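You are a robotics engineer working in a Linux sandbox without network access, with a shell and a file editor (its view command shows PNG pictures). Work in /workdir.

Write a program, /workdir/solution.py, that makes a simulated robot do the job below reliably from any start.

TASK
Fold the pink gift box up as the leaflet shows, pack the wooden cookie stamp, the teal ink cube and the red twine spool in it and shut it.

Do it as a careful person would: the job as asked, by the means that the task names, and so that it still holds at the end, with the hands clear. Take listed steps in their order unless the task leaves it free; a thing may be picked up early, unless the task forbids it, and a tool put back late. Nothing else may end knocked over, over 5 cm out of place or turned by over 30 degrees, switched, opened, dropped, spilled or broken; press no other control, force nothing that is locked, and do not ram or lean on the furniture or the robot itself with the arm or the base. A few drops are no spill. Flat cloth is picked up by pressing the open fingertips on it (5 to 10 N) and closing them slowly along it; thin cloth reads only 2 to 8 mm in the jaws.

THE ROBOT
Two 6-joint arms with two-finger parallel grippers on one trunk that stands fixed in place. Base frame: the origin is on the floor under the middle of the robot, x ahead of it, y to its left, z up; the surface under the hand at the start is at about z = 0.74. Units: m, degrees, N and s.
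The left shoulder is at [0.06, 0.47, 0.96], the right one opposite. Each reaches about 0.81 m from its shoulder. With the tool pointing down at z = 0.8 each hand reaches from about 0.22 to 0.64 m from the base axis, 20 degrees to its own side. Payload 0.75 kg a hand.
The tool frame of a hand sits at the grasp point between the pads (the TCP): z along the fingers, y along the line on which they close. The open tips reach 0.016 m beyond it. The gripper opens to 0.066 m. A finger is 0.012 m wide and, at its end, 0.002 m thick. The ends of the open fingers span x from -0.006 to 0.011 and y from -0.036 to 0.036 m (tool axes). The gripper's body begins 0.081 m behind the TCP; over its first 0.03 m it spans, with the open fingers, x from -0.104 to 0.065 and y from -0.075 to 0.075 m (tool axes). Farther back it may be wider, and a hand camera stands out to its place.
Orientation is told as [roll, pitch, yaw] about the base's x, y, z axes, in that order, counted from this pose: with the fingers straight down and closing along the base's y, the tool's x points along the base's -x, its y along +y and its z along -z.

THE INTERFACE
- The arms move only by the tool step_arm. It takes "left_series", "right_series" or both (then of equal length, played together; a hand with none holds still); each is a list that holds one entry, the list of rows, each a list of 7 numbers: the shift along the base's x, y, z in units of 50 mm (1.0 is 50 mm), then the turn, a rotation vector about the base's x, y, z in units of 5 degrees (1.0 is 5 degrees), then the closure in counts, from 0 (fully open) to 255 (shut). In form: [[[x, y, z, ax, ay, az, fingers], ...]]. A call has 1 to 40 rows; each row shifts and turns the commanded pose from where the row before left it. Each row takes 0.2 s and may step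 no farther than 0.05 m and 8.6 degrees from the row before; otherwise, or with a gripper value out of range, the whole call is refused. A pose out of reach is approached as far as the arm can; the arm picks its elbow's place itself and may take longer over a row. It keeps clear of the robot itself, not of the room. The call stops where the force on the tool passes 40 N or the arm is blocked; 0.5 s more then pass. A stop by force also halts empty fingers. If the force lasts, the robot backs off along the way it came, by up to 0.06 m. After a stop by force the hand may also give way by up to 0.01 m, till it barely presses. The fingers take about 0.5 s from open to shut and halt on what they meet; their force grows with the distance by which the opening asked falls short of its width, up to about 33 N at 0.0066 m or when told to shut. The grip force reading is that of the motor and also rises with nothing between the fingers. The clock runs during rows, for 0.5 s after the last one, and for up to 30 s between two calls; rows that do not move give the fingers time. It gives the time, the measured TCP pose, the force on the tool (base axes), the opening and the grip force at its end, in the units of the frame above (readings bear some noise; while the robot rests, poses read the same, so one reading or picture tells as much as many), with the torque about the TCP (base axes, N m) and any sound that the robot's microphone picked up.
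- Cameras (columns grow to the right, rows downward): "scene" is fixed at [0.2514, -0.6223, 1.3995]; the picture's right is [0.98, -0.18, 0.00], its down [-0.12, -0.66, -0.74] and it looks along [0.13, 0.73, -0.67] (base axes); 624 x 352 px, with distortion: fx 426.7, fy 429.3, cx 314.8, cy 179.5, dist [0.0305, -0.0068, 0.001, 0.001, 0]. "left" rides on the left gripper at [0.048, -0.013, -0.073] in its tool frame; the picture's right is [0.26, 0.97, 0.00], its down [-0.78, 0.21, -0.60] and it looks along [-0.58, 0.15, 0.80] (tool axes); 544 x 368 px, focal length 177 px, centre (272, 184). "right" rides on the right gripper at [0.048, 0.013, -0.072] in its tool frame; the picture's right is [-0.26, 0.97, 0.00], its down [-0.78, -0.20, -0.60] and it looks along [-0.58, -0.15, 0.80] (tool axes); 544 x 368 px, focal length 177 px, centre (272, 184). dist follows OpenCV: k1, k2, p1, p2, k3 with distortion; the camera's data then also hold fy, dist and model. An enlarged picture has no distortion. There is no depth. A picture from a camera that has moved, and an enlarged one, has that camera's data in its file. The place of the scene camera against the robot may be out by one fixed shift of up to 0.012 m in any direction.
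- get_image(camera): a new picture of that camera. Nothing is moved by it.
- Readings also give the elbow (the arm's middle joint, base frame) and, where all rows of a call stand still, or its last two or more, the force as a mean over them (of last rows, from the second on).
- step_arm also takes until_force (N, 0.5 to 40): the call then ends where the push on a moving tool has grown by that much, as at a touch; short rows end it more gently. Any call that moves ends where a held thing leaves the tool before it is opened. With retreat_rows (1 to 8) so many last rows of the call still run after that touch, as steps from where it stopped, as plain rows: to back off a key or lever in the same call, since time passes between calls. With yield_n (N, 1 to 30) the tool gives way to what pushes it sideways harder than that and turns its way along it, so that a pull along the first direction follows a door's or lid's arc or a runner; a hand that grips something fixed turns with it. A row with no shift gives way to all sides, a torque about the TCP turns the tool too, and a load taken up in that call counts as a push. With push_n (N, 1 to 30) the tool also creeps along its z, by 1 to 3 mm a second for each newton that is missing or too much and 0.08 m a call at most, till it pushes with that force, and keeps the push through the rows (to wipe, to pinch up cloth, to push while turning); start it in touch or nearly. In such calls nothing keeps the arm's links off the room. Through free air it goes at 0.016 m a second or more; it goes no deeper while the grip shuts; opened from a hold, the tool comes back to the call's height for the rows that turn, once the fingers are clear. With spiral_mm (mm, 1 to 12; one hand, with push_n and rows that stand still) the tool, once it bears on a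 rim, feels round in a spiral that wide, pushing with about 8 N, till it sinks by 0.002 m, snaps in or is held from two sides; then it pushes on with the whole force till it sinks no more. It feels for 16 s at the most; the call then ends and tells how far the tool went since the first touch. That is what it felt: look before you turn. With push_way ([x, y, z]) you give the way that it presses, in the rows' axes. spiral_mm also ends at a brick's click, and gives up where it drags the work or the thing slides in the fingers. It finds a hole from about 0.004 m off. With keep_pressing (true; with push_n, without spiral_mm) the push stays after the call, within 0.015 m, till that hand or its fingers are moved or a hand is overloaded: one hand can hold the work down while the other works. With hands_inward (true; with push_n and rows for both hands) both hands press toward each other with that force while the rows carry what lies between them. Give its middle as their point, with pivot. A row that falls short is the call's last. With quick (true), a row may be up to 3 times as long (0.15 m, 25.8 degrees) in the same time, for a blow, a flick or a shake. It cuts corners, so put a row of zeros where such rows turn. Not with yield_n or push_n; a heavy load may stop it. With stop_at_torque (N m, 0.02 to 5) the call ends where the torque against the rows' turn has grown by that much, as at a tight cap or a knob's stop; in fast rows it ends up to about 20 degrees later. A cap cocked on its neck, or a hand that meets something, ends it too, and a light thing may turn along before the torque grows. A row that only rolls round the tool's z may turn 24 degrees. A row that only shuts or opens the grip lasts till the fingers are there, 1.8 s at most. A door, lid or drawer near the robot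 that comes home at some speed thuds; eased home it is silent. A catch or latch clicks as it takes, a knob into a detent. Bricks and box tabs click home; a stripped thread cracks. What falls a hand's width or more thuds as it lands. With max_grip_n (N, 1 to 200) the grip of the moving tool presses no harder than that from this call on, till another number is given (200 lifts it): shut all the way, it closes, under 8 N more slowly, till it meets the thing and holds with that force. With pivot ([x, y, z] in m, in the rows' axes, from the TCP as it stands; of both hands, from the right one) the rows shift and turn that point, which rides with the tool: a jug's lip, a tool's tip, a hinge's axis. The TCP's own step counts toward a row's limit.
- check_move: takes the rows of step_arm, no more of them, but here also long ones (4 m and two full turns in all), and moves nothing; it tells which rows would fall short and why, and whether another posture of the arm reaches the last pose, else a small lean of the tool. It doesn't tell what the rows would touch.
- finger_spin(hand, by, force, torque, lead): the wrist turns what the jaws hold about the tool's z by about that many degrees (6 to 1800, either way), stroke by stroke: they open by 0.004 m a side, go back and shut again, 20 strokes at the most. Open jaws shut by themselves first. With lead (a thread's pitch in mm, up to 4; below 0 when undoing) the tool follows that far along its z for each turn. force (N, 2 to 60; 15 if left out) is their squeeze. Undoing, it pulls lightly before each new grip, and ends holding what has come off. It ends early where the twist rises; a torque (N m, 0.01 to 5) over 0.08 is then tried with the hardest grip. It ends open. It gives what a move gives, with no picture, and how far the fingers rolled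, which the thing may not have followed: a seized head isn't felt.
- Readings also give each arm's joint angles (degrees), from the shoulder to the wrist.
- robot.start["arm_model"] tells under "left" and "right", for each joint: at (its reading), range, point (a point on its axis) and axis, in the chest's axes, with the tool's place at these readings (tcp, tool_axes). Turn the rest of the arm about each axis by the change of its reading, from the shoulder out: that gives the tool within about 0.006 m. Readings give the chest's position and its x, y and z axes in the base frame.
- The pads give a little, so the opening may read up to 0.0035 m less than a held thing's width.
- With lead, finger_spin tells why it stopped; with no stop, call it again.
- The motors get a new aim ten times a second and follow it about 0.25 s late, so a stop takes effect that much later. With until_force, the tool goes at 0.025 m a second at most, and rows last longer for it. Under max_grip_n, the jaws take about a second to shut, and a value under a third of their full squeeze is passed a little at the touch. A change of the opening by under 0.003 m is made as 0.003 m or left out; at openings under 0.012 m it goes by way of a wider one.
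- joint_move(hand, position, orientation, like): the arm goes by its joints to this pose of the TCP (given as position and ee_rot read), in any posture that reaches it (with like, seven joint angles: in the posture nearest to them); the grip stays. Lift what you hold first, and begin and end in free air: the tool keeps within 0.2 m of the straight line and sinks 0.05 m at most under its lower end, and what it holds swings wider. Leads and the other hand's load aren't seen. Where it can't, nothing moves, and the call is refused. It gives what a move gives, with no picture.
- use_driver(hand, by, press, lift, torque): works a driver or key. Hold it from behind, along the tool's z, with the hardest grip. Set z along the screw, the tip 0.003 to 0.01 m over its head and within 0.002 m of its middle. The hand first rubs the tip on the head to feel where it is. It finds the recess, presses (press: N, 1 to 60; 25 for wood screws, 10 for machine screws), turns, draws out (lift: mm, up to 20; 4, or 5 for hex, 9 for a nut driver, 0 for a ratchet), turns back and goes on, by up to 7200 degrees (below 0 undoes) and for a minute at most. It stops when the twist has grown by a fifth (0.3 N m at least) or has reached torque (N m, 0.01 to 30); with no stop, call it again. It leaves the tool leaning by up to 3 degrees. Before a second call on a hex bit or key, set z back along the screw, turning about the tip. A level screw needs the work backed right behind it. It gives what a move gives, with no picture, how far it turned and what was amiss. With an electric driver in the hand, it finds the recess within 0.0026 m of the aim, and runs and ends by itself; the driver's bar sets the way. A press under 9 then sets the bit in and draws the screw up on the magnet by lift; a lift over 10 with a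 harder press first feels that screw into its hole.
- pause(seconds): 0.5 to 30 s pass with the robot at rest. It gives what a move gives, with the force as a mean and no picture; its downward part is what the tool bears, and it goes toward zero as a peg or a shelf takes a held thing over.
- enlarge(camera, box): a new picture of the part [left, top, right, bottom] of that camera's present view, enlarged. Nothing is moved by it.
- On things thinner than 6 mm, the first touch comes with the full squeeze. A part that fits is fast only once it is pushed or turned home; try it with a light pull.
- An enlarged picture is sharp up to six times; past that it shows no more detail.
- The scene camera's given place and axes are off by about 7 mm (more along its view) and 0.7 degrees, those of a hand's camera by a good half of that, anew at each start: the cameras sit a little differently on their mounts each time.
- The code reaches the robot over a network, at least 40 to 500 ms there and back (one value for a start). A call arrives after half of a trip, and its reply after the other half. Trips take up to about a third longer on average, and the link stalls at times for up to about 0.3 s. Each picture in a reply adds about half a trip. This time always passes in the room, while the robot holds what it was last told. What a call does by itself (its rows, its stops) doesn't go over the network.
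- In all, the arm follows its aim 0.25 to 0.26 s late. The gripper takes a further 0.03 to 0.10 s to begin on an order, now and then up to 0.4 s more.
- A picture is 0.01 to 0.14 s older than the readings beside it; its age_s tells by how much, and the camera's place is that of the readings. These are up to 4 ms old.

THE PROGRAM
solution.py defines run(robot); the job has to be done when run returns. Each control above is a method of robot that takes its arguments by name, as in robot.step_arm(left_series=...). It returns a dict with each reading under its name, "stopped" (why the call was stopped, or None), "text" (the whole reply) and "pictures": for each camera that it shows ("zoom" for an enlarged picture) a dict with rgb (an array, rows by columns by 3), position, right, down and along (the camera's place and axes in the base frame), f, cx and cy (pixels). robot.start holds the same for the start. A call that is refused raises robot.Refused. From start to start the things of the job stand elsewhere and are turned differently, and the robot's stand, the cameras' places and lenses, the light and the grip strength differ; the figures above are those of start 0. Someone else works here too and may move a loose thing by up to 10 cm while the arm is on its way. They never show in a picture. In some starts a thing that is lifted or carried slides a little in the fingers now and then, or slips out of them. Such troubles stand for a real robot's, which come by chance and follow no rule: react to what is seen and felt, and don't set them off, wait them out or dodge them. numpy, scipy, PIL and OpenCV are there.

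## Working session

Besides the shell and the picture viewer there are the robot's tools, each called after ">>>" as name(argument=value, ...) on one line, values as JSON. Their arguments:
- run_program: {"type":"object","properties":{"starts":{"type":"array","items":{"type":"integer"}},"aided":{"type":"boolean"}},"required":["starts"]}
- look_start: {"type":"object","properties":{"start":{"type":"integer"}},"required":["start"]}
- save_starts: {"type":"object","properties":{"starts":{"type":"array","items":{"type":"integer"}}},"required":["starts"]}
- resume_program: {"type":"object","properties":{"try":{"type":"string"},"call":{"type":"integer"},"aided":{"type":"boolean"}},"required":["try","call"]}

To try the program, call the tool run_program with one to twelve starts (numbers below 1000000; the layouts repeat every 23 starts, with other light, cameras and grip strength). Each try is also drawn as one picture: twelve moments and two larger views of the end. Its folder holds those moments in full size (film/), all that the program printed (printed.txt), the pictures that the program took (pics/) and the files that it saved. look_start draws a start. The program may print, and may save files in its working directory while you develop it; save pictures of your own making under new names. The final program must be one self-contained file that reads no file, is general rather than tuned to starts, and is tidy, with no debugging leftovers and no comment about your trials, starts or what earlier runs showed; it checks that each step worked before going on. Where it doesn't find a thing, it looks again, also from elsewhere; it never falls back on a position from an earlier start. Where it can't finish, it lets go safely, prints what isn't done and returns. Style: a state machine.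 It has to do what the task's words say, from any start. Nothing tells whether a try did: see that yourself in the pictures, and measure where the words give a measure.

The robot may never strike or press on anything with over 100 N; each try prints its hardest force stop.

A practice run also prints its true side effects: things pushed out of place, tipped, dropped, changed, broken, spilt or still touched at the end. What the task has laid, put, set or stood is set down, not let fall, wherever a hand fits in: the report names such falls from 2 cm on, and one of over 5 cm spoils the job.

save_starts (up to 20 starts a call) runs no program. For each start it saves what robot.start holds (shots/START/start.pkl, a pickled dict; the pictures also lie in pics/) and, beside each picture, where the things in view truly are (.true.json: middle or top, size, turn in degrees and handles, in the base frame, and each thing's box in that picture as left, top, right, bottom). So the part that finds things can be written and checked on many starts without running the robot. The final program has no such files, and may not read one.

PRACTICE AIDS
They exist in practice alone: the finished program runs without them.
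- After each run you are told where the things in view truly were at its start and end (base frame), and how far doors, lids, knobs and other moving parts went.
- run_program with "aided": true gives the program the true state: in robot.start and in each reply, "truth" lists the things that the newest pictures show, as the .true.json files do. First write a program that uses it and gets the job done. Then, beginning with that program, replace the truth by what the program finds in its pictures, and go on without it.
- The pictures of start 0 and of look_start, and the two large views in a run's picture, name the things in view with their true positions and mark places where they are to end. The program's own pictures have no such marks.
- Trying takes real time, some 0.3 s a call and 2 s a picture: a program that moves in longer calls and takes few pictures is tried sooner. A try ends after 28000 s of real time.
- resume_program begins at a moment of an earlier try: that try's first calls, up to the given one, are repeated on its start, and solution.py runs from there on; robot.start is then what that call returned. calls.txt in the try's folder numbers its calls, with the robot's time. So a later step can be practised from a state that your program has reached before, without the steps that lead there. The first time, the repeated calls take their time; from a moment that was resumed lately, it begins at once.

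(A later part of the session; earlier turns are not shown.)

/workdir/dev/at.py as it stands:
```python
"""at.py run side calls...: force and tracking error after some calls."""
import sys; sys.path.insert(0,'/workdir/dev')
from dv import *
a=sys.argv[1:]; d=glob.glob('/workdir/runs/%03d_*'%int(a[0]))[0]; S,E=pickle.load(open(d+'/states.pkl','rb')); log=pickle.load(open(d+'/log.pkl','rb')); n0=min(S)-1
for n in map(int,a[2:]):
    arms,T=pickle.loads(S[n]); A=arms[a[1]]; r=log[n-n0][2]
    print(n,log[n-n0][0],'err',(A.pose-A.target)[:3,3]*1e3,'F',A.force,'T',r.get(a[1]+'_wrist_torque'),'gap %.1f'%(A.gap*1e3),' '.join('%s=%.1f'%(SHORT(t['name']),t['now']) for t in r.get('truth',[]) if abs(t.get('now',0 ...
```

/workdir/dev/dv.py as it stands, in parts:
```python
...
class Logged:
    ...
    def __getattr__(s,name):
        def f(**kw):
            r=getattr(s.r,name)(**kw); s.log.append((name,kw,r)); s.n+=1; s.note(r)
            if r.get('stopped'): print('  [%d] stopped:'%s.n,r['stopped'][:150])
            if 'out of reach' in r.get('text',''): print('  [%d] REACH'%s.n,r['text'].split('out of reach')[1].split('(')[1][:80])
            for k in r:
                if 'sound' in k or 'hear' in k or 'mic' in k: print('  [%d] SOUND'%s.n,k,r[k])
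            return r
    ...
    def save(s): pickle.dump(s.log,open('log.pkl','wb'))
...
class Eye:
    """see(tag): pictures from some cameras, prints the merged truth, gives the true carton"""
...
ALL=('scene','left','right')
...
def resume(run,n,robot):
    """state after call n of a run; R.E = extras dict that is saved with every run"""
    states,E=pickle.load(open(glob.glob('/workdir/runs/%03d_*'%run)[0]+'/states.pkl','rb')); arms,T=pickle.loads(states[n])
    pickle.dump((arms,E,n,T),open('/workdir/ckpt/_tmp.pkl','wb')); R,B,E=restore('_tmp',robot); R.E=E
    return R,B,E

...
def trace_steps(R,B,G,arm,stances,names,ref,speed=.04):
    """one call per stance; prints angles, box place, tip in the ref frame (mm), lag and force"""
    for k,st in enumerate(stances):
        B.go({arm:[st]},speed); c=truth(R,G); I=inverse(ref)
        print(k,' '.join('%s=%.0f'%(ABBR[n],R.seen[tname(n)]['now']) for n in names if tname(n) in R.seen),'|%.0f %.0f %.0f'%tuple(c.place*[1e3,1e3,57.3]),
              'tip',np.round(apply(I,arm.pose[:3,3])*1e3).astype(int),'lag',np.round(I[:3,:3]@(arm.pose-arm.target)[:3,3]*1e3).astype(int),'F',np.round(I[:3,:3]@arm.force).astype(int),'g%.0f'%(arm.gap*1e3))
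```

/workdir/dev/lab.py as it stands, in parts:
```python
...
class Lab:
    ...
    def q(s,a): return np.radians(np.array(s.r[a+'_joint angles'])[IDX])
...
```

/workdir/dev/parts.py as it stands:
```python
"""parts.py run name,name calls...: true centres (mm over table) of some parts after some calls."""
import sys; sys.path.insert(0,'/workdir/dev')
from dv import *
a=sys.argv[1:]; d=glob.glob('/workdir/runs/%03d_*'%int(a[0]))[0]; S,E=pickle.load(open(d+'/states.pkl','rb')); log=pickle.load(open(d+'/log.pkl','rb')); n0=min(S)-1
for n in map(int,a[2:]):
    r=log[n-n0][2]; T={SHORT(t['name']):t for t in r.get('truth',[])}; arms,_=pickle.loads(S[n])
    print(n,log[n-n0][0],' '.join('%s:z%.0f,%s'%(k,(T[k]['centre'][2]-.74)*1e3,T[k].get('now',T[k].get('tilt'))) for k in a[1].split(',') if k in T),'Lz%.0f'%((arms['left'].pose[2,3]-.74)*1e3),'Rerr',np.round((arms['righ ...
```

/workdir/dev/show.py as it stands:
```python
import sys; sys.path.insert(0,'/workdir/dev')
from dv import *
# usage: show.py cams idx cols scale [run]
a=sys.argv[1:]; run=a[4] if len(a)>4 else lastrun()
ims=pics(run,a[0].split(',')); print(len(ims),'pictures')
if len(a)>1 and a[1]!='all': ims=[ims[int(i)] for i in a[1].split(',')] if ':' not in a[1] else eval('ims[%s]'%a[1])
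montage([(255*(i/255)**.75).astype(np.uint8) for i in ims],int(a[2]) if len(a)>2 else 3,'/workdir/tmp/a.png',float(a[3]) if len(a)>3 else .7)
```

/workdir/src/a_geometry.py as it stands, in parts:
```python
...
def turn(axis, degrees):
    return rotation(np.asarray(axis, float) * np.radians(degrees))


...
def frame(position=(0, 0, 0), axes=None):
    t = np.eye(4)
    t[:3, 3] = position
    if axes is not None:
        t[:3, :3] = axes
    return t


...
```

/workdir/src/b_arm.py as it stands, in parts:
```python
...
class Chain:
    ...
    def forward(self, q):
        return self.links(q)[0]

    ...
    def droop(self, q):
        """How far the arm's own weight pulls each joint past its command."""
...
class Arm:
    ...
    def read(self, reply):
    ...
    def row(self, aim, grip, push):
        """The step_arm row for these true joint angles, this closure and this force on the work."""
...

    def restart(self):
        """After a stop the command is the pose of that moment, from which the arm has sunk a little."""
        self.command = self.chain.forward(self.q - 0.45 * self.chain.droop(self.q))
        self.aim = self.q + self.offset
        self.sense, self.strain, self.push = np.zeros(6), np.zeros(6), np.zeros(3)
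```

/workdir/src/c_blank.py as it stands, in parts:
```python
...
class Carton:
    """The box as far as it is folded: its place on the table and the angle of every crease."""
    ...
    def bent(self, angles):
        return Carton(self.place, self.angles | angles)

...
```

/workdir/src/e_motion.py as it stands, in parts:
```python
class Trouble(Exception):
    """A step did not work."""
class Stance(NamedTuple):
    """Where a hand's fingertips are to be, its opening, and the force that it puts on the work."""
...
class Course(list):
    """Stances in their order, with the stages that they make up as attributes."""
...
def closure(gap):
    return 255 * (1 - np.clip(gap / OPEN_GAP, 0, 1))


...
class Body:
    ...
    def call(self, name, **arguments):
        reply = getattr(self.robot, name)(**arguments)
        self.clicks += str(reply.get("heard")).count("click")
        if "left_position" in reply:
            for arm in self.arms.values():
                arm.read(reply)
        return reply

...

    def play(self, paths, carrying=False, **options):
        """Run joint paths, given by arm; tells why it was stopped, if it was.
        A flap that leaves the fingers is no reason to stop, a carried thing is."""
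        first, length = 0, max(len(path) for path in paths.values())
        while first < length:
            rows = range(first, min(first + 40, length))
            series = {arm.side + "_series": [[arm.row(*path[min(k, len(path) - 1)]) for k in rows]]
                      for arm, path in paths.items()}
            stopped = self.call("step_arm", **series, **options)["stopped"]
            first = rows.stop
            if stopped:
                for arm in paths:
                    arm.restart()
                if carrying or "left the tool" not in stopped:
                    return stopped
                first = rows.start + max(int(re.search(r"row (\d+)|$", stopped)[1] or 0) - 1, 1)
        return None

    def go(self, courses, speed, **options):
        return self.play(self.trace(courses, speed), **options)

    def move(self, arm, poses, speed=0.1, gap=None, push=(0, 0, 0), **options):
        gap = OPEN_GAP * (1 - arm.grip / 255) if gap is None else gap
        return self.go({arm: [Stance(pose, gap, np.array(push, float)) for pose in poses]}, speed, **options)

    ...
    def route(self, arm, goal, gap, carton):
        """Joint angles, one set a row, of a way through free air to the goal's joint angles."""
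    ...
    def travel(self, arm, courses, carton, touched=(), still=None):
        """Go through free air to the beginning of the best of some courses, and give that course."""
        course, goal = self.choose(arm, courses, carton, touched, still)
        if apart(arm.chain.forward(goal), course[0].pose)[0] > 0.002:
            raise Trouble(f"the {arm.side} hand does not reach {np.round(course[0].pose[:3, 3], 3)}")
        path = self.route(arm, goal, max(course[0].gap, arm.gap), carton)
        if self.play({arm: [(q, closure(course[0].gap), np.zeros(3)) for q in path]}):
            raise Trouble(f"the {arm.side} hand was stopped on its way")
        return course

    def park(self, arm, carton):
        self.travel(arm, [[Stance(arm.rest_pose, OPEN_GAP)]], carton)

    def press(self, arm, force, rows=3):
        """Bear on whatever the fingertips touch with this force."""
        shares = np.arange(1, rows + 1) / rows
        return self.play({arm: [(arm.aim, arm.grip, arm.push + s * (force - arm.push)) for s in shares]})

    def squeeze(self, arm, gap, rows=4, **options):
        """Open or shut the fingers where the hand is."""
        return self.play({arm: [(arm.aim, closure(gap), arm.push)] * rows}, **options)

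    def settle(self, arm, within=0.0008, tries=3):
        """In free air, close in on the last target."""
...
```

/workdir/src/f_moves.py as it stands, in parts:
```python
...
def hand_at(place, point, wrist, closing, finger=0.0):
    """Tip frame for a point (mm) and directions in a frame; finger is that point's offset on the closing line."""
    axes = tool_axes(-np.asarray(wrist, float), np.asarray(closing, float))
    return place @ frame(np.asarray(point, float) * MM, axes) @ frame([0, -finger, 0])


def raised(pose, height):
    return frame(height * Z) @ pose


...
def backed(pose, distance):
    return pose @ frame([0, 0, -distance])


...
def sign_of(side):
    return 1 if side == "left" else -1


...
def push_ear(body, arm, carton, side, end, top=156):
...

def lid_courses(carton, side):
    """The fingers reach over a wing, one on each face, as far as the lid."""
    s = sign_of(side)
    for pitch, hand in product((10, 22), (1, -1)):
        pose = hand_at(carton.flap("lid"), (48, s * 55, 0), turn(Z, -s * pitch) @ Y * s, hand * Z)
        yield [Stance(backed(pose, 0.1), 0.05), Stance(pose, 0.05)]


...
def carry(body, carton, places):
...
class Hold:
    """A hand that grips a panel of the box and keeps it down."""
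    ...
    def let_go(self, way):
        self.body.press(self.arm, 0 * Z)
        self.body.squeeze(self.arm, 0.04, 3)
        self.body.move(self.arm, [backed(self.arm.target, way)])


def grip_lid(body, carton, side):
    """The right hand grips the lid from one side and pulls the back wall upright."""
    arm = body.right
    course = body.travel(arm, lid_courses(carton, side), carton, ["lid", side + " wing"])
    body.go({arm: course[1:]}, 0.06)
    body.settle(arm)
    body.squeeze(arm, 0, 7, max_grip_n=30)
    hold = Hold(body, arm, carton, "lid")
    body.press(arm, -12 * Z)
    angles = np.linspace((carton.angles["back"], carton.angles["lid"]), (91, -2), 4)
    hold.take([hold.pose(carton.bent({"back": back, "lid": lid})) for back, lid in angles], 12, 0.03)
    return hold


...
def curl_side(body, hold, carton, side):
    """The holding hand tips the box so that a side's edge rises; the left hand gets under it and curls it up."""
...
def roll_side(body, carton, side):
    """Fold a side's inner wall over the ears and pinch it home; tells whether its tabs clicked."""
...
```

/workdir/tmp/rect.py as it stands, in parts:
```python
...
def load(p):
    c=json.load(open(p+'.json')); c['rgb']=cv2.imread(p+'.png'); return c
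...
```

```bash
cd /workdir; python3 - <<'EOF'
import sys; sys.path.insert(0,'/workdir/dev')
from dv import *
log=pickle.load(open('runs/049_start16/log.pkl','rb')); S,E=pickle.load(open('runs/049_start16/states.pkl','rb'))
for n in list(range(289,296))+list(range(308,318)):
    name,kw,r=log[n-287]
    if name!='step_arm': continue
    arms,_=pickle.loads(S[n]); A=arms['right']
    print(n,[ (k,len(v[0])) for k,v in kw.items() if 'series' in k],np.round(r['right_joint angles']),'aim',np.round(np.degrees(A.aim)),np.round((A.pose-A.target)[:3,3]*1e3),r['right_finger_gap'])
    if 'out of reach' in r['text']: print('   ',r['text'].split('out of reach')[1][:300])
print(np.degrees(A.chain.limits).T)
EOF
python3 dev/show.py scene all 4 0.6
```

```text
289 [('left_series', 6)] [ 80.  61.   0.  63.  68. -50. -56.] aim [ 79.  60.  63.  72. -48. -60.] [ 6. -4. -1.] 0.0018
290 [('right_series', 3)] [ 80.  60.   0.  61.  67. -51. -57.] aim [ 79.  60.  63.  72. -48. -60.] [10.  3. 25.] 0.0018
291 [('right_series', 3)] [ 80.  60.   0.  61.  67. -51. -57.] aim [ 79.  60.  63.  72. -48. -60.] [ 9.  4. 31.] 0.0398
292 [('right_series', 5)] [ 88.  47.   0.  84.  66. -61. -48.] aim [ 87.  48.  86.  71. -58. -50.] [ 9.  5. 29.] 0.0398
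293 [('right_series', 27)] [ 66.  21.   0.  96.  85.  -3. -57.] aim [ 35. -10. 114.   0.  77.  35.] [ 29. 387.   3.] 0.0658
    , approached as far as the arm can: row 12 (row 12: the arm can't take that pose from this posture; short by 0.007 m and 2.0 degrees)
right joints allow a turn about the tool's z of: [270.0, -120.0]
chest position: [0.0, -0.0001, 0.9601]
chest axes: [[1.0, 0.0, 0.0], [0.0, 1.0, 0.0], [0.0, 0.0, 1.0]
309 [('right_series', 40)] [ 51.  63.   0.  22.  54.  64. -59.] aim [  61.   31.  107.  -41.  -30. -152.] [95. 76. 78.] 0.0498
    , approached as far as the arm can: row 10 (row 10: the arm is stretched; short by 0.008 m and 4.0 degrees)
right joints allow a turn about the tool's z of: [230.0, -120.0]
chest position: [0.0, -0.0001, 0.9601]
chest axes: [[1.0, 0.0, 0.0], [0.0, 1.0, 0.0], [0.0, 0.0, 1.0]]
310 [('right_series', 1)] [ 51.  63.   0.  22.  54.  64. -59.] aim [  61.   31.  107.  -41.  -30. -152.] [95. 76. 78.] 0.0498
311 [('right_series', 9)] [ 51.  66.   0.  17.  53.  66. -57.] aim [  65.   48.   81.  -46.  -22. -143.] [ 83. -15. 114.] 0.0498
    , approached as far as the arm can: row 1 (row 1: joint 2 at its end (1 is at the shoulder); short by 0.008 m and 0.0 degrees)
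right joints allow a turn about the tool's z of: [230.0, -120.0]
chest position: [0.0, -0.0001, 0.9601]
chest axes: [[1.0, 0.0, 0.0], [0.0, 1.0, 0.0], [0.0, 0.0, 1.0]]
312 [('right_series', 7)] [ 51.  68.   0.  13.  52.  67. -56.] aim [  65.   48.   81.  -46.  -22. -143.] [ 83. -14. 113.] 0.0
313 [('right_series', 3)] [ 51.  62.   0.  30.  52.  62. -61.] aim [  65.   48.   81.  -46.  -22. -143.] [ 82. -26.  66.] 0.0
314 [('right_series', 4)] [ 51.  62.   0.  30.  52.  62. -61.] aim [  65.   48.   81.  -44.  -22. -145.] [ 85. -25.  74.] 0.0
[[-175. -104.    2. -175. -105. -175.]
 [ 175.   70.  178.  175.  126.  175.]]
8 pictures
```

View /workdir/tmp/a.png

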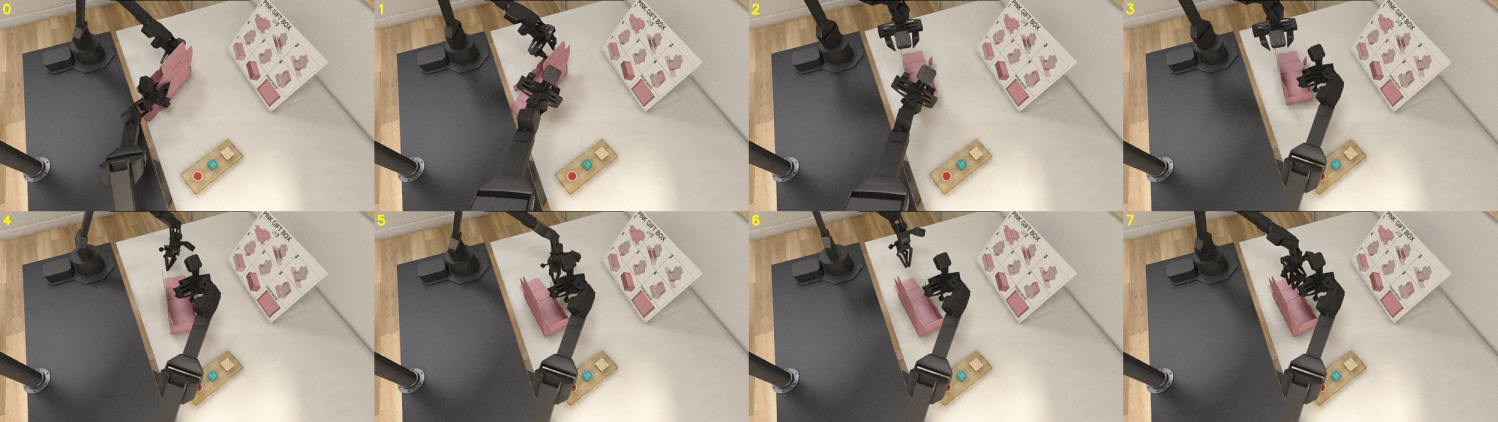

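```bash
cd /workdir; python3 - <<'EOF'
import sys; sys.path.insert(0,'/workdir/dev')
from dv import *
for run,n0 in(('046_start16',None),('048_start16',None)):
    log=pickle.load(open('runs/%s/log.pkl'%run,'rb')); S,E=pickle.load(open('runs/%s/states.pkl'%run,'rb')); n0=min(S)-1
    for n in sorted(S):
        name,kw,r=log[n-n0]
        if name!='step_arm': continue
        arms,_=pickle.loads(S[n]); A=arms['right']
        print(n,''.join(k[0] for k in kw if 'series' in k),np.round((A.pose-A.target)[:3,3]*1e3).astype(int),np.round(A.force).astype(int),A.push[2],(r['stopped'] or '')[:200])
log=pickle.load(open('runs/049_start16/log.pkl','rb')); print(log[293-287][2]['text'][:200], log[293-287][2]['t']-log[292-287][2]['t'])
EOF
```

```text
247 l [ 9 -5 -6] [-2 -6  9] -12.0 
248 l [ 9 -5 -6] [-1 -5  9] -12.0 
249 l [ 9 -5 -6] [-1 -5 10] -12.0 
250 l [ 9 -5 -6] [-1 -5  9] -12.0 
251 r [13 -7 -2] [ 0 -8 13] -12.0 
256 l [13 -7 -2] [-1 -7 12] -12.0 
257 l [12 -6 -2] [-1 -7 12] -12.0 
258 l [11 -5 -2] [ 0 -6 12] -12.0 
259 l [11 -5 -2] [ 0 -5 11] -12.0 
260 l [11 -5 -2] [ 1 -4 10] -12.0 
261 l [11 -5 -2] [ 2 -5 11] -12.0 
262 l [10 -5 -2] [ 1 -5 11] -12.0 
263 l [10 -5 -2] [ 1 -2 11] -12.0 
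264 l [10 -5 -3] [ 1 -4 11] -12.0 
265 l [10 -5 -3] [ 2 -2 11] -12.0 
266 l [10 -5 -3] [ 1 -3 10] -12.0 
267 l [10 -5 -3] [ 2 -3 11] -12.0 
272 l [10 -5 -3] [ 0 -2 10] -12.0 
266 l [10 -5 -3] [ 1 -4 11] -12.0 
267 lr [ 4 -3 -3] [ -1 -12   6] -4.0 
268 r [ 3 -3 -3] [ -2 -10  15] -12.0 
271 l [ 3 -3 -3] [ 0 -9 14] -12.0 
272 l [ 3 -3 -3] [-1 -2 12] -12.0 
273 l [ 3 -3 -3] [ 1 -2 12] -12.0 
274 l [ 3 -2 -3] [-1 -5  1] -12.0 stopped in row 1 (left hand): the held thing left the tool; the commanded pose is now the measured one
275 l [ 4 -3 -2] [ 1  4 -1] -12.0 stopped in row 2 (left hand): the held thing left the tool; the commanded pose is now the measured one
276 l [ 5 -3 -1] [ 1  5 -1] -12.0 
277 l [ 5 -3 -1] [ 1  5 -2] -12.0 
280 l [ 5 -3 -2] [ 2  5 -1] -12.0 
281 l [ 5 -3 -1] [ 1  4 -2] -12.0 
283 l [ 6 -4 -1] [ 1  3 -1] -12.0 
284 l [ 6 -4 -1] [2 2 0] -12.0 
t: 445.8
left_position: [0.4207, 0.3031, 0.8733]
left_ee_rot: [-17.1, 5.0, 119.6]
left_ft_force: [1.7, 0.0, -3.0]
left_wrist_torque: [-0.04, -0.04, -0.02]
left_finger_gap: 0.0505
left_gripper_force: 0 3.5
```

```bash
cd /workdir
python3 - <<'EOF'
import re
p='src/e_motion.py'; s=open(p).read()
a=s.index('    def play(self'); b=s.index('    def go(self')
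s=s[:a]+'''    def play(self, paths, expect=None, **options):
        """Run joint paths, given by arm. An expected stop ends them and is told by True; a flap that leaves the
        fingers is passed over, and any other stop is trouble."""
        first, length = 0, max(len(path) for path in paths.values())
        while first < length:
            rows = range(first, min(first + 40, length))
            idle = {arm: arm.reading for arm in self.arms.values() if arm not in paths}
            series = {arm.side + "_series": [[arm.row(*path[min(k, len(path) - 1)]) for k in rows]]
                      for arm, path in paths.items()}
            reply = self.call("step_arm", **series, **options)
            stopped, first = reply["stopped"], rows.stop
            if "out of reach" in reply["text"] and not stopped:
                for arm in paths:
                    arm.restart(1.0)
                raise Trouble("a hand fell short of its way")
            if stopped:
                for arm in paths:
                    arm.restart(0.45)
                for arm, reading in idle.items():
                    arm.command = reading
                    self.play({arm: [(arm.aim, arm.grip, share * arm.push) for share in (0.5, 1)]})
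                if expect and expect in stopped:
                    return True
                if "left the tool" not in stopped:
                    raise Trouble("a hand was stopped on its way")
                first = rows.start + max(int(re.search(r"row (\\d+)|$", stopped)[1] or 0) - 1, 1)
        return False

    def swing(self, arm, aim):
        """Go by the joints, which alone gets the wrist safely through its straight posture."""
        arm.row(aim, arm.grip, np.zeros(3))
        goal = arm.command @ frame(-TIP)
        angles = Rotation.from_matrix(goal[:3, :3] @ DOWN).as_euler("xyz", degrees=True)
        self.call("joint_move", hand=arm.side, position=goal[:3, 3].tolist(), orientation=angles.tolist(),
                  like=np.insert(np.degrees(aim - arm.offset), 2, 0).tolist())

'''+s[b:]
old=s[s.index('        path = self.route(arm, goal, max('):s.index('        return course\n\n    def park')]
s=s.replace(old,'''        path = self.route(arm, goal, max(course[0].gap, arm.gap), carton)
        straight = [k for k, q in enumerate(path) if abs(q[4]) < np.radians(14)]
        rows = [(q, closure(course[0].gap), np.zeros(3)) for q in path]
        if straight:
            beyond = min(straight[-1] + 1, len(path) - 1)
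            self.play({arm: rows[:straight[0]]})
            self.swing(arm, path[beyond])
            rows = rows[beyond:]
        self.play({arm: rows})
''')
open(p,'w').write(s)
p='src/b_arm.py'; s=open(p).read()
s=s.replace('''    def restart(self):
        """After a stop the command is the pose of that moment, from which the arm has sunk a little."""
        self.command = self.chain.forward(self.q - 0.45 * self.chain.droop(self.q))''','''    def restart(self, sunk):
        """After a stop the command is the pose of that moment, from which the arm has sunk by a share of its droop."""
        self.command = self.chain.forward(self.q - sunk * self.chain.droop(self.q))''')
open(p,'w').write(s)
p='dev/dv.py'; s=open(p).read()
s=s.replace("print('  [%d] stopped:'%s.n,r['stopped'][:150])","print('  [%d]'%s.n,r['stopped'].split(';')[0].replace('stopped in ','')[:90])")
s=s.replace("r['text'].split('out of reach')[1].split('(')[1][:80])","r['text'].split('out of reach')[1].split('(')[1].split('\\n')[0][:80])")
open(p,'w').write(s)
EOF
cat > solution.py <<'EOF'
import sys; sys.path.insert(0,'/workdir/dev')
from dv import *
def run(robot):
    R,B,E=resume(48,287,robot); see=Eye(R,B,E['G']); D=np.array([1,1,np.pi/180])
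    try:
        L,Rt=B.left,B.right
        car=see('start',('scene',),True)
        B.move(L,[backed(L.target,.09)],.08)
        aim=Rt.aim; Rt.restart(0); Rt.aim=aim
        Hold(B,Rt,car,'lid').let_go(.1); print((Rt.pose-Rt.target)[:3,3]*1e3); B.park(Rt,car); print((Rt.pose-Rt.target)[:3,3]*1e3,np.degrees(Rt.q-Rt.aim))
        see.expect=car.bent({'back':85}); car=see('free',('scene','left'))
        S2=(.375,.22,-188)*D
        carry(B,car,[S2]); see.expect=Carton(S2,car.angles); car=see('turned',ALL)
        hold=grip_lid(B,car,'left'); see.expect=car.bent({'back':90}); car=see(('lid',Rt.gap,(Rt.pose-Rt.target)[:3,3]*1e3),ALL)
        if Rt.gap<.001: return
        for end in('back','front'):
            push_ear(B,L,car,'right',end); see.expect=car.bent({f'right {end} ear':85}); car=see('ear',ALL)
        curl_side(B,hold,car,'right'); see.expect=car.bent({'right outer':50,'right top':23}); car=see('curled',ALL)
        print(roll_side(B,car,'right'),B.clicks); see('rolled',ALL,True)
    finally: R.save()
EOF
python3 dev/dry.py
```

```text
[0. 0. 0.]
[0. 0. 0.] [ 1.54  0.38 -0.49 -3.5  -1.31  2.24]
  cost 0.9 left ['right front ear'] post 0.06 (d0.53 pitch50 slack22) right back ear/fing32@10:1 front/fing64@8:6
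False 0
dry ok 2.4s rows 446
```

>>> resume_program(try="048_start16", call=287, aided=true)

```text
start 16: the program ran to its end; ended at 599 s after 96 calls; force stops 0; side effects: gift box lid is still touched; gift box left dust is still touched; picture: runs/050_start16/film.png
truly, at the start (base frame, m): pink gift box middle [0.382, 0.183, 0.741], turned -91.0 degrees; wooden cookie stamp middle [0.462, -0.18, 0.753], turned 105.0 degrees; pink gift box inside top [0.386, 0.183, 0.743], turned -91.0 degrees; teal ink cube middle [0.389, -0.199, 0.753], turned 105.0 degrees; red twine spool middle [0.317, -0.219, 0.753], turned 105.0 degrees; pink gift box front wall middle [0.292, 0.184, 0.741], turned to 0.0 degrees (shut 90.0, open 0.0); narrow kit tray middle [0.389, -0.199, 0.745], turned 105.0 degrees; pink gift box right front ear middle [0.292, 0.068, 0.741], turned to -0.0 degrees (shut 90.0, open 0.0); pink gift box right outer wall middle [0.381, 0.058, 0.741], turned to -0.0 degrees (shut 90.0, open 0.0); pink gift box right wall top middle [0.38, 0.023, 0.741], turned to 0.0 degrees (shut 90.0, open 0.0); pink gift box back wall middle [0.473, 0.182, 0.741], turned to -0.0 degrees (shut 90.0, open 0.0); pink gift box left front ear middle [0.294, 0.3, 0.741], turned to -0.0 degrees (shut 90.0, open 0.0); pink gift box right inner wall middle [0.38, -0.011, 0.741], turned to 0.0 degrees (shut 90.0, open 0.0); pink gift box right back ear middle [0.47, 0.066, 0.741], turned to 0.0 degrees (shut 90.0, open 0.0); pink gift box left outer wall middle [0.383, 0.308, 0.741], turned to -0.0 degrees (shut 90.0, open 0.0); pink gift box left wall top middle [0.384, 0.343, 0.741], turned to 0.0 degrees (shut 90.0, open 0.0)
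truly, at the end (base frame, m): pink gift box middle [0.367, 0.226, 0.742], turned 81.0 degrees; wooden cookie stamp middle [0.462, -0.18, 0.753], turned 105.0 degrees; pink gift box inside top [0.363, 0.227, 0.743], turned 81.0 degrees; teal ink cube middle [0.389, -0.199, 0.753], turned 105.0 degrees; red twine spool middle [0.317, -0.219, 0.753], turned 105.0 degrees; pink gift box left lid wing middle [0.294, 0.132, 0.863], turned to 8.3 degrees (shut 90.0, open 0.0); pink gift box right wall top middle [0.381, 0.315, 0.805], turned to 89.3 degrees (shut 90.0, open 0.0); pink gift box lid middle [0.307, 0.236, 0.862], turned to -1.2 degrees (shut 90.0, open 0.0); pink gift box left wall top middle [0.353, 0.137, 0.805], turned to 79.9 degrees (shut 90.0, open 0.0); pink gift box right front ear middle [0.414, 0.31, 0.772], turned to 89.5 degrees (shut 90.0, open 0.0); pink gift box right inner wall middle [0.381, 0.312, 0.774], turned to 90.0 degrees (shut 90.0, open 0.0); pink gift box right outer wall middle [0.382, 0.319, 0.773], turned to 89.6 degrees (shut 90.0, open 0.0); pink gift box right lid wing middle [0.324, 0.34, 0.863], turned to 0.0 degrees (shut 90.0, open 0.0); pink gift box left inner wall middle [0.353, 0.141, 0.775], turned to 99.4 degrees (shut 90.0, open 0.0); pink gift box left outer wall middle [0.352, 0.134, 0.773], turned to 89.6 degrees (shut 90.0, open 0.0); pink gift box back wall middle [0.309, 0.236, 0.773], turned to 89.8 degrees (shut 90.0, open 0.0)
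truly, parts that move: pink gift box front wall turns from 90 (shut) to 0 (open) degrees: 0 at the start, 0 to 89.2 on the way, 89.2 at the end; pink gift box right front ear turns from 90 (shut) to 0 (open) degrees: -0 at the start, -33.1 to 141.3 on the way, 89.5 at the end; pink gift box right outer wall turns from 90 (shut) to 0 (open) degrees: -0 at the start, -0 to 90.4 on the way, 89.6 at the end; pink gift box right wall top turns from 90 (shut) to 0 (open) degrees: 0 at the start, 0 to 99.7 on the way, 89.3 at the end; pink gift box back wall turns from 90 (shut) to 0 (open) degrees: -0 at the start, -0 to 91.1 on the way, 89.8 at the end; pink gift box left front ear turns from 90 (shut) to 0 (open) degrees: -0 at the start, -0 to 89.5 on the way, 89.5 at the end; pink gift box right inner wall turns from 90 (shut) to 0 (open) degrees: 0 at the start, 0 to 102.3 on the way, 90 at the end; pink gift box right back ear turns from 90 (shut) to 0 (open) degrees: 0 at the start, -1.1 to 154.1 on the way, 89.5 at the end
[288] start F=88 B=91 lid=4 Lfe=90 Lbe=90 Lo=90 Lt=80 Li=99 Lw=12 |367 247 -56.6 tilt2
[-0.93  4.71 14.29]
[ 1.38 -0.62  0.96] [ 1.24  0.36 -0.66 -3.43 -1.3   2.02]
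[297] free lid=1 Rfe=-33 |365 251 -55.8 
[310] turned  |366 225 171.0 
[321] ('lid', 0.0018, array([ 0.52,  0.95, -0.32])) lid=-2 Lw=8 |367 225 171.2 
[332] ear Rbe=89 |367 224 170.6 tilt1
  cost 0.8 left ['right front ear'] post 0.01 (d0.51 pitch51 slack23) right back ear/fing46@8:1 front/fing64@8:6
[343] ear Lw=9 Rfe=81 |368 223 170.0 
[358] curled Rt=20 |368 225 170.7 
  [373] row 3 (left hand): the held thing left the tool
  [373] SOUND heard click, click
True 2
[383] rolled B=90 Lbe=90 Lo=90 Lt=80 Li=99 Lw=8 Rfe=90 Ro=90 Rt=89 Ri=90 |367 225 170.7
```

```bash
cd /workdir
cat >> src/f_moves.py <<'EOF'


def crease_courses(carton, name, along, skews, radius=42):
    """One fingertip gets behind a flap of the lid and takes it round, till the fingers pinch it flat on the lid."""
    crease, rest = carton.crease(name), carton.angles[name]
    for skew, hand in product(skews, (1, -1)):
        def leading(angle, off=0.0, gap=OPEN_GAP):
            tip = turn(Y, -angle) @ [radius, along, -2.5 - off]
            gap = gap or (tip[2] + 5) * MM
            return Stance(hand_at(crease, tip, turn(Z, skew) @ X, hand * Z, hand * gap / 2), gap)

        first, flat = leading(rest, 16), hand_at(crease, (-radius, along, 0), turn(Z, skew) @ X, hand * Z)
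        yield Course(
            start=[first._replace(pose=backed(first.pose, 0.05))], near=[first],
            push=[leading(angle) for angle in np.linspace(rest, 100, 7)],
            close=[*(leading(angle, gap=None) for angle in (120, 135, 150, 165)), Stance(flat, 0.006)],
            release=[*(leading(angle, gap=None) for angle in (160, 140, 120)), leading(95), leading(80)],
            leave=[Stance(backed(leading(80).pose, 0.06), OPEN_GAP)])


def crease_flat(body, arm, carton, name):
    """Pinch a flap flat on the lid; the hand keeps hold of both, and the rest of its course is given."""
    along, skews = (0, (0, 25, -25)) if name == "tuck" else (-10 * sign_of(name.split()[0]), (15, 30, 45))
    skews = skews if name == "tuck" else [-sign_of(name.split()[0]) * skew for skew in skews]
    course = body.travel(arm, crease_courses(carton, name, along, skews), carton, [name, "lid"])
    body.go({arm: course.near}, 0.08)
    body.settle(arm)
    body.go({arm: course.push + course.close}, 0.04, max_grip_n=200)
    body.squeeze(arm, 0, 4)
    body.call("pause", seconds=6)
    return course
EOF
cat > solution.py <<'EOF'
import sys; sys.path.insert(0,'/workdir/dev')
from dv import *
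def run(robot):
    R,B,E=resume(50,383,robot); see=Eye(R,B,E['G']); D=np.array([1,1,np.pi/180])
    try:
        L,Rt=B.left,B.right
        car=see('start',('scene',))
        c=crease_flat(B,L,car,'tuck'); see.expect=car; see(('flat',L.gap),ALL)
        B.go({L:c.release+c.leave},.06); see.expect=car.bent({'tuck':103}); car=see('tuck',ALL)
        c=crease_flat(B,L,car,'right wing'); see.expect=car.bent({'right wing':175}); car=see(('flat',L.gap),ALL)
        Hold(B,Rt,car,'lid').let_go(.1); see.expect=car.bent({'left wing':12}); car=see('free',ALL)
        d=crease_flat(B,Rt,car,'left wing'); see.expect=car; see(('flat',Rt.gap),ALL)
        B.go({Rt:d.release+d.leave},.06); B.go({L:c.release+c.leave},.06); see.expect=car; car=see('wings',ALL,True)
    finally: R.save()
EOF
python3 dev/dry.py
```

```text
  cost 0.8 left ['right wing'] post 0.01 (d0.33 pitch80 slack35) tuck/fing46@14:1
  cost 0.9 right ['left wing'] post 0.01 (d0.50 pitch26 slack21) stand/cam@0:0 tuck/fing46@14:1
dry ok 0.4s rows 185
```

```bash
cd /workdir; sed -i 's/(-10 \* sign_of(name.split()\[0\]), (15, 30, 45))/(0, (0, 15, 30, 45))/' src/f_moves.py; python3 dev/dry.py
```

```text
  cost 2.1 right ['left wing'] post 0.14 (d0.52 pitch12 slack22) tuck/fing64@13:-4 stand/fing20@1:6
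dry ok 0.4s rows 191
```

>>> resume_program(try="050_start16", call=383, aided=true)

```text
start 16: the program ran to its end; ended at 684 s after 46 calls; force stops 0; side effects: none; picture: runs/051_start16/film.png
truly, at the start (base frame, m): pink gift box middle [0.382, 0.183, 0.741], turned -91.0 degrees; wooden cookie stamp middle [0.462, -0.18, 0.753], turned 105.0 degrees; pink gift box inside top [0.386, 0.183, 0.743], turned -91.0 degrees; teal ink cube middle [0.389, -0.199, 0.753], turned 105.0 degrees; red twine spool middle [0.317, -0.219, 0.753], turned 105.0 degrees; pink gift box front wall middle [0.292, 0.184, 0.741], turned to 0.0 degrees (shut 90.0, open 0.0); narrow kit tray middle [0.389, -0.199, 0.745], turned 105.0 degrees; pink gift box right front ear middle [0.292, 0.068, 0.741], turned to -0.0 degrees (shut 90.0, open 0.0); pink gift box right outer wall middle [0.381, 0.058, 0.741], turned to -0.0 degrees (shut 90.0, open 0.0); pink gift box right wall top middle [0.38, 0.023, 0.741], turned to 0.0 degrees (shut 90.0, open 0.0); pink gift box back wall middle [0.473, 0.182, 0.741], turned to -0.0 degrees (shut 90.0, open 0.0); pink gift box left front ear middle [0.294, 0.3, 0.741], turned to -0.0 degrees (shut 90.0, open 0.0); pink gift box right inner wall middle [0.38, -0.011, 0.741], turned to 0.0 degrees (shut 90.0, open 0.0); pink gift box right back ear middle [0.47, 0.066, 0.741], turned to 0.0 degrees (shut 90.0, open 0.0); pink gift box left outer wall middle [0.383, 0.308, 0.741], turned to -0.0 degrees (shut 90.0, open 0.0); pink gift box left wall top middle [0.384, 0.343, 0.741], turned to 0.0 degrees (shut 90.0, open 0.0)
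truly, at the end (base frame, m): pink gift box middle [0.36, 0.217, 0.741], turned 83.0 degrees; wooden cookie stamp middle [0.462, -0.18, 0.753], turned 105.0 degrees; pink gift box inside top [0.356, 0.217, 0.743], turned 83.0 degrees; teal ink cube middle [0.389, -0.199, 0.753], turned 105.0 degrees; red twine spool middle [0.317, -0.219, 0.753], turned 105.0 degrees; pink gift box left lid wing middle [0.321, 0.117, 0.854], turned to 20.8 degrees (shut 90.0, open 0.0); pink gift box right lid wing middle [0.339, 0.325, 0.857], turned to 1.5 degrees (shut 90.0, open 0.0); pink gift box right wall top middle [0.37, 0.306, 0.805], turned to 90.2 degrees (shut 90.0, open 0.0); pink gift box left wall top middle [0.349, 0.127, 0.804], turned to 93.7 degrees (shut 90.0, open 0.0); pink gift box right outer wall middle [0.371, 0.31, 0.773], turned to 89.6 degrees (shut 90.0, open 0.0); pink gift box right inner wall middle [0.37, 0.302, 0.773], turned to 89.2 degrees (shut 90.0, open 0.0); pink gift box left outer wall middle [0.349, 0.124, 0.773], turned to 89.6 degrees (shut 90.0, open 0.0); pink gift box left inner wall middle [0.35, 0.131, 0.773], turned to 85.7 degrees (shut 90.0, open 0.0); pink gift box left front ear middle [0.382, 0.123, 0.772], turned to 89.5 degrees (shut 90.0, open 0.0); pink gift box tuck flap middle [0.363, 0.216, 0.933], turned to 3.1 degrees (shut 90.0, open 0.0); pink gift box lid middle [0.326, 0.221, 0.857], turned to 24.4 degrees (shut 90.0, open 0.0)
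truly, parts that move: pink gift box front wall turns from 90 (shut) to 0 (open) degrees: 0 at the start, 0 to 89.5 on the way, 89.5 at the end; pink gift box right front ear turns from 90 (shut) to 0 (open) degrees: -0 at the start, -33.1 to 141.3 on the way, 89.5 at the end; pink gift box right outer wall turns from 90 (shut) to 0 (open) degrees: -0 at the start, -0 to 90.4 on the way, 89.6 at the end; pink gift box right wall top turns from 90 (shut) to 0 (open) degrees: 0 at the start, 0 to 99.7 on the way, 90.2 at the end; pink gift box back wall turns from 90 (shut) to 0 (open) degrees: -0 at the start, -0 to 91.1 on the way, 90.4 at the end; pink gift box left front ear turns from 90 (shut) to 0 (open) degrees: -0 at the start, -0 to 89.5 on the way, 89.5 at the end; pink gift box right inner wall turns from 90 (shut) to 0 (open) degrees: 0 at the start, 0 to 102.3 on the way, 89.2 at the end; pink gift box right back ear turns from 90 (shut) to 0 (open) degrees: 0 at the start, -1.1 to 154.1 on the way, 89.5 at the end
[384] start B=90 Lo=90 Lt=80 Li=99 Lw=8 Rfe=90 Ro=90 Rt=89 Ri=90 |367 225 170.6 
[395] ('flat', 0.0) F=89 lid=55 tuck=4 Lt=93 Li=87 Lw=-2 Rbe=90 Rw=-6 |333 225 168.3 tilt38
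[399] tuck lid=25 Lt=95 Li=85 Lw=6 Rw=-1 |359 224 171.8 tilt27
[410] ('flat', 0.0075) lid=37 Lfe=90 Lbe=90 |368 216 168.8 tilt32
[416] free lid=24 Lw=-1 Rw=1 |353 213 169.1 
[424] ('flat', 0.0) Lw=23 |365 220 175.5 tilt2
[429] wings lid=24 tuck=3 Lfe=90 Lbe=90 Lo=90 Lt=94 Li=86 Lw=21 Ro=90 Rt=90 Ri=89 |360 215 173.1
```

```bash
cd /workdir; python3 dev/show.py scene,left 0,1,2,3,4,5,6,7 4 0.62; python3 dev/parts.py 51 box,lid,tuck_flap 385 386 387 388 389 390 391 392 396 | cut -c1-200; python3 dev/at.py 51 left 386 387 388 389 390 391 | cut -c1-130
```

```text
13 pictures
385 step_arm box:z2,0 lid:z122,-1.2 tuck_flap:z207,0.1 Lz270 Rerr [-1.6  1.3 -0.6] 0.5
386 step_arm box:z2,0 lid:z122,-1.1 tuck_flap:z207,0.1 Lz224 Rerr [-1.7  1.3 -0.6] 0.6
387 step_arm box:z2,0 lid:z122,-1.1 tuck_flap:z207,0.1 Lz223 Rerr [-1.7  1.3 -0.6] 0.6
388 step_arm box:z2,0 lid:z122,-1.1 tuck_flap:z207,0.1 Lz222 Rerr [-1.8  1.2 -0.6] 0.6
389 step_arm box:z2,0 lid:z122,-1.1 tuck_flap:z207,0.1 Lz222 Rerr [-1.8  1.2 -0.6] 0.6
390 step_arm box:z17,16 lid:z117,31.3 tuck_flap:z198,4.7 Lz171 Rerr [ 1.4 -2.6 -6.2] 1.9
391 step_arm box:z34,33 lid:z109,49.9 tuck_flap:z190,4.5 Lz162 Rerr [-10.8  -0.3 -14.5] 2.7
392 pause box:z37,38 lid:z106,54.5 tuck_flap:z187,4.5 Lz160 Rerr [-12.3  -1.  -17.7] 3.1
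396 step_arm box:z27,26 lid:z115,25.1 tuck_flap:z201,3.1 Lz253 Rerr [-0.4 -2.  -8.5] 1.9
386 step_arm err [ 0.04 -0.82  3.88] F [ 0.4 -1.   3. ] T [0.02, 0.03, 0.07] gap 65.5 Llid_wing=8.2 Lwall_top=79.9 Linner=99.3 Lou
387 step_arm err [ 0.56 -1.1   2.88] F [-0.4 -0.8  3.1] T [0.05, 0.06, 0.04] gap 65.5 Llid_wing=8.2 Lwall_top=79.9 Linner=99.3 Lou
388 step_arm err [ 0.49 -0.93  1.5 ] F [ 1.6 -2.8  3. ] T [0.11, 0.01, -0.05] gap 65.5 Llid_wing=8.2 Lwall_top=79.9 Linner=99.3 Lo
389 step_arm err [ 0.49 -0.83  1.4 ] F [ 1.8 -1.3  3.6] T [0.11, 0.01, 0.0] gap 65.5 Llid_wing=8.2 Lwall_top=79.9 Linner=99.3 Lout
390 step_arm err [20.39 -7.92 33.05] F [ 5.3  0.1 27.5] T [-0.38, -0.01, 0.05] gap 6.7 tuck_flap=4.7 Lwall_top=81.1 lid=31.3 Linne
391 step_arm err [11.11 -5.07 24.97] F [-1.   2.9 21.5] T [-0.39, 0.01, 0.17] gap 0.0 tuck_flap=4.5 Lwall_top=90.7 Linner=89.0 Lou
```

View /workdir/tmp/a.png

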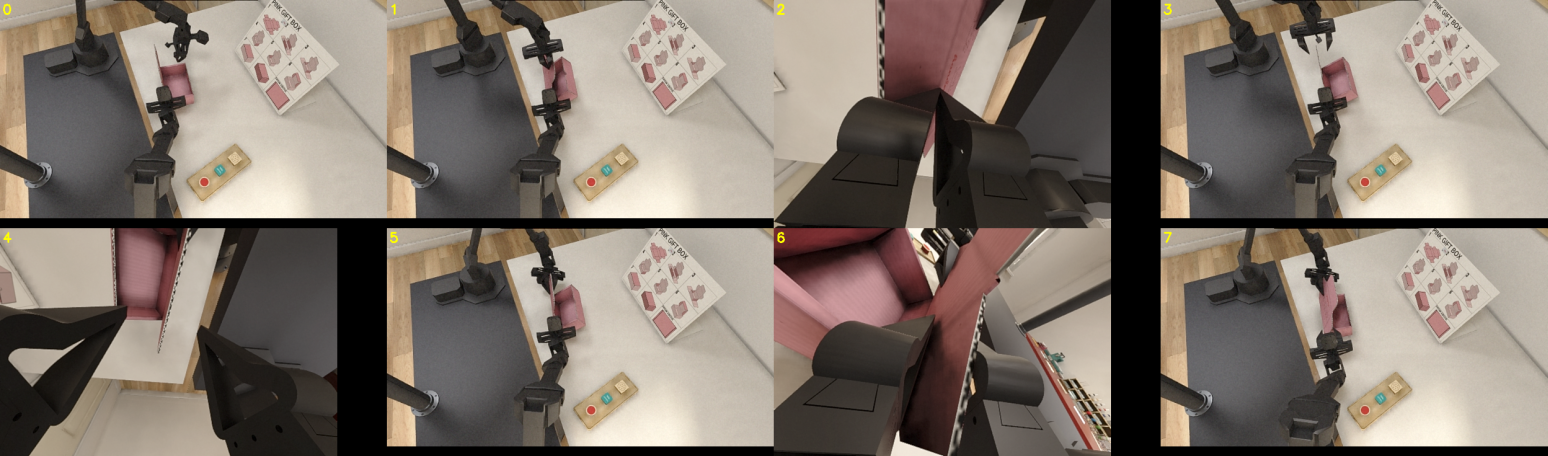

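```bash
cd /workdir; python3 - <<'EOF'
p='src/f_moves.py'; s=open(p).read()
s=s[:s.index('def crease_courses')]+'''def crease_courses(carton, name, radius=42):
    """One fingertip gets behind a flap of the lid and takes it round, till the fingers pinch it flat on the lid."""
    crease, rest = carton.crease(name), carton.angles[name]
    skews = (0, 25, -25) if name == "tuck" else -sign_of(name.split()[0]) * np.array([0, 15, 30, 45])
    for skew, hand in product(skews, (1, -1)):
        def leading(angle, off=0.0, behind=7):
            tip = turn(Y, -angle) @ [radius, 0, -2.5 - off]
            gap = max(tip[2] + behind, 0) * MM
            return Stance(hand_at(crease, tip, turn(Z, skew) @ X, hand * Z, hand * gap / 2), gap)

        first, last = leading(rest, 16), leading(80, 0, 14)
        yield Course(
            start=[first._replace(pose=backed(first.pose, 0.05))], near=[first],
            push=[*(leading(angle) for angle in np.linspace(rest, 90, 7)), leading(105, 0, 2)],
            close=[leading(angle, 0, 2) for angle in (120, 135, 150, 165, 178)],
            release=[*(leading(angle, 0, 3) for angle in (160, 140, 120)), leading(95, 0, 8), last],
            leave=[last._replace(pose=backed(last.pose, 0.06))])


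def take_round(body, arm, carton, name):
    """Push a flap of the lid round till it is caught between the fingers; gives the course."""
    course = body.travel(arm, crease_courses(carton, name), carton, [name, "lid"], 10)
    body.go({arm: course.near}, 0.08)
    body.settle(arm)
    body.go({arm: course.push}, 0.04, max_grip_n=200)
    return course


def pinch_flat(body, arm, course):
    body.go({arm: course.close}, 0.04)
    body.squeeze(arm, 0, 4)
    body.call("pause", seconds=6)
'''
s=s.replace('def lid_courses(carton, side):','def lid_courses(carton, side, height):').replace('(48, s * 55, 0)','(height, s * 55, 0)')
s=s.replace('def grip_lid(body, carton, side):','def grip_lid(body, carton, side, height=48):').replace('lid_courses(carton, side), carton','lid_courses(carton, side, height), carton')
open(p,'w').write(s)
EOF
cat > solution.py <<'EOF'
import sys; sys.path.insert(0,'/workdir/dev')
from dv import *
def run(robot):
    R,B,E=resume(50,383,robot); see=Eye(R,B,E['G']); D=np.array([1,1,np.pi/180])
    try:
        L,Rt=B.left,B.right
        car=see('start',('scene',))
        B.press(Rt,0*Z); B.squeeze(Rt,.03,3); B.move(Rt,[raised(Rt.target,.04)]); B.settle(Rt); B.squeeze(Rt,0,6); B.press(Rt,-5*Z)
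        c=B.travel(L,crease_courses(car,'tuck'),car,['tuck','lid'],10); B.go({L:c.near},.08); B.settle(L)
        trace_steps(R,B,E['G'],L,c.push,['tuck','lid'],car.crease('tuck'))
        car=see('caught',ALL)
        if car.angles['tuck']<60 and R.n>0 and 'tuck_flap' in R.seen and L.force.any() and hasattr(robot,'step_arm') and type(robot).__name__!='Fake': return
        Hold(B,Rt,car,'lid').let_go(.1); car=see('free',ALL)
        pinch_flat(B,L,c); see(('flat',L.gap),ALL)
        B.go({L:c.release+c.leave},.06); see.expect=car.bent({'tuck':103}); car=see('tuck',ALL)
        hold=grip_lid(B,car,'left'); see.expect=car; car=see('held',ALL)
        c=take_round(B,L,car,'right wing'); see('caught',ALL); pinch_flat(B,L,c); see.expect=car.bent({'right wing':175}); car=see(('flat',L.gap),ALL)
        hold.let_go(.1); see.expect=car.bent({'left wing':12}); car=see('free',ALL)
        d=take_round(B,Rt,car,'left wing'); see('caught',ALL); pinch_flat(B,Rt,d); see.expect=car; see(('flat',Rt.gap),ALL)
        B.go({Rt:d.release+d.leave},.06); B.go({L:c.release+c.leave},.06); see.expect=car; car=see('wings',ALL,True)
    finally: R.save()
EOF
python3 dev/dry.py | grep -v '^[0-9] '
```

```text
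dry ok 0.5s rows 281
```

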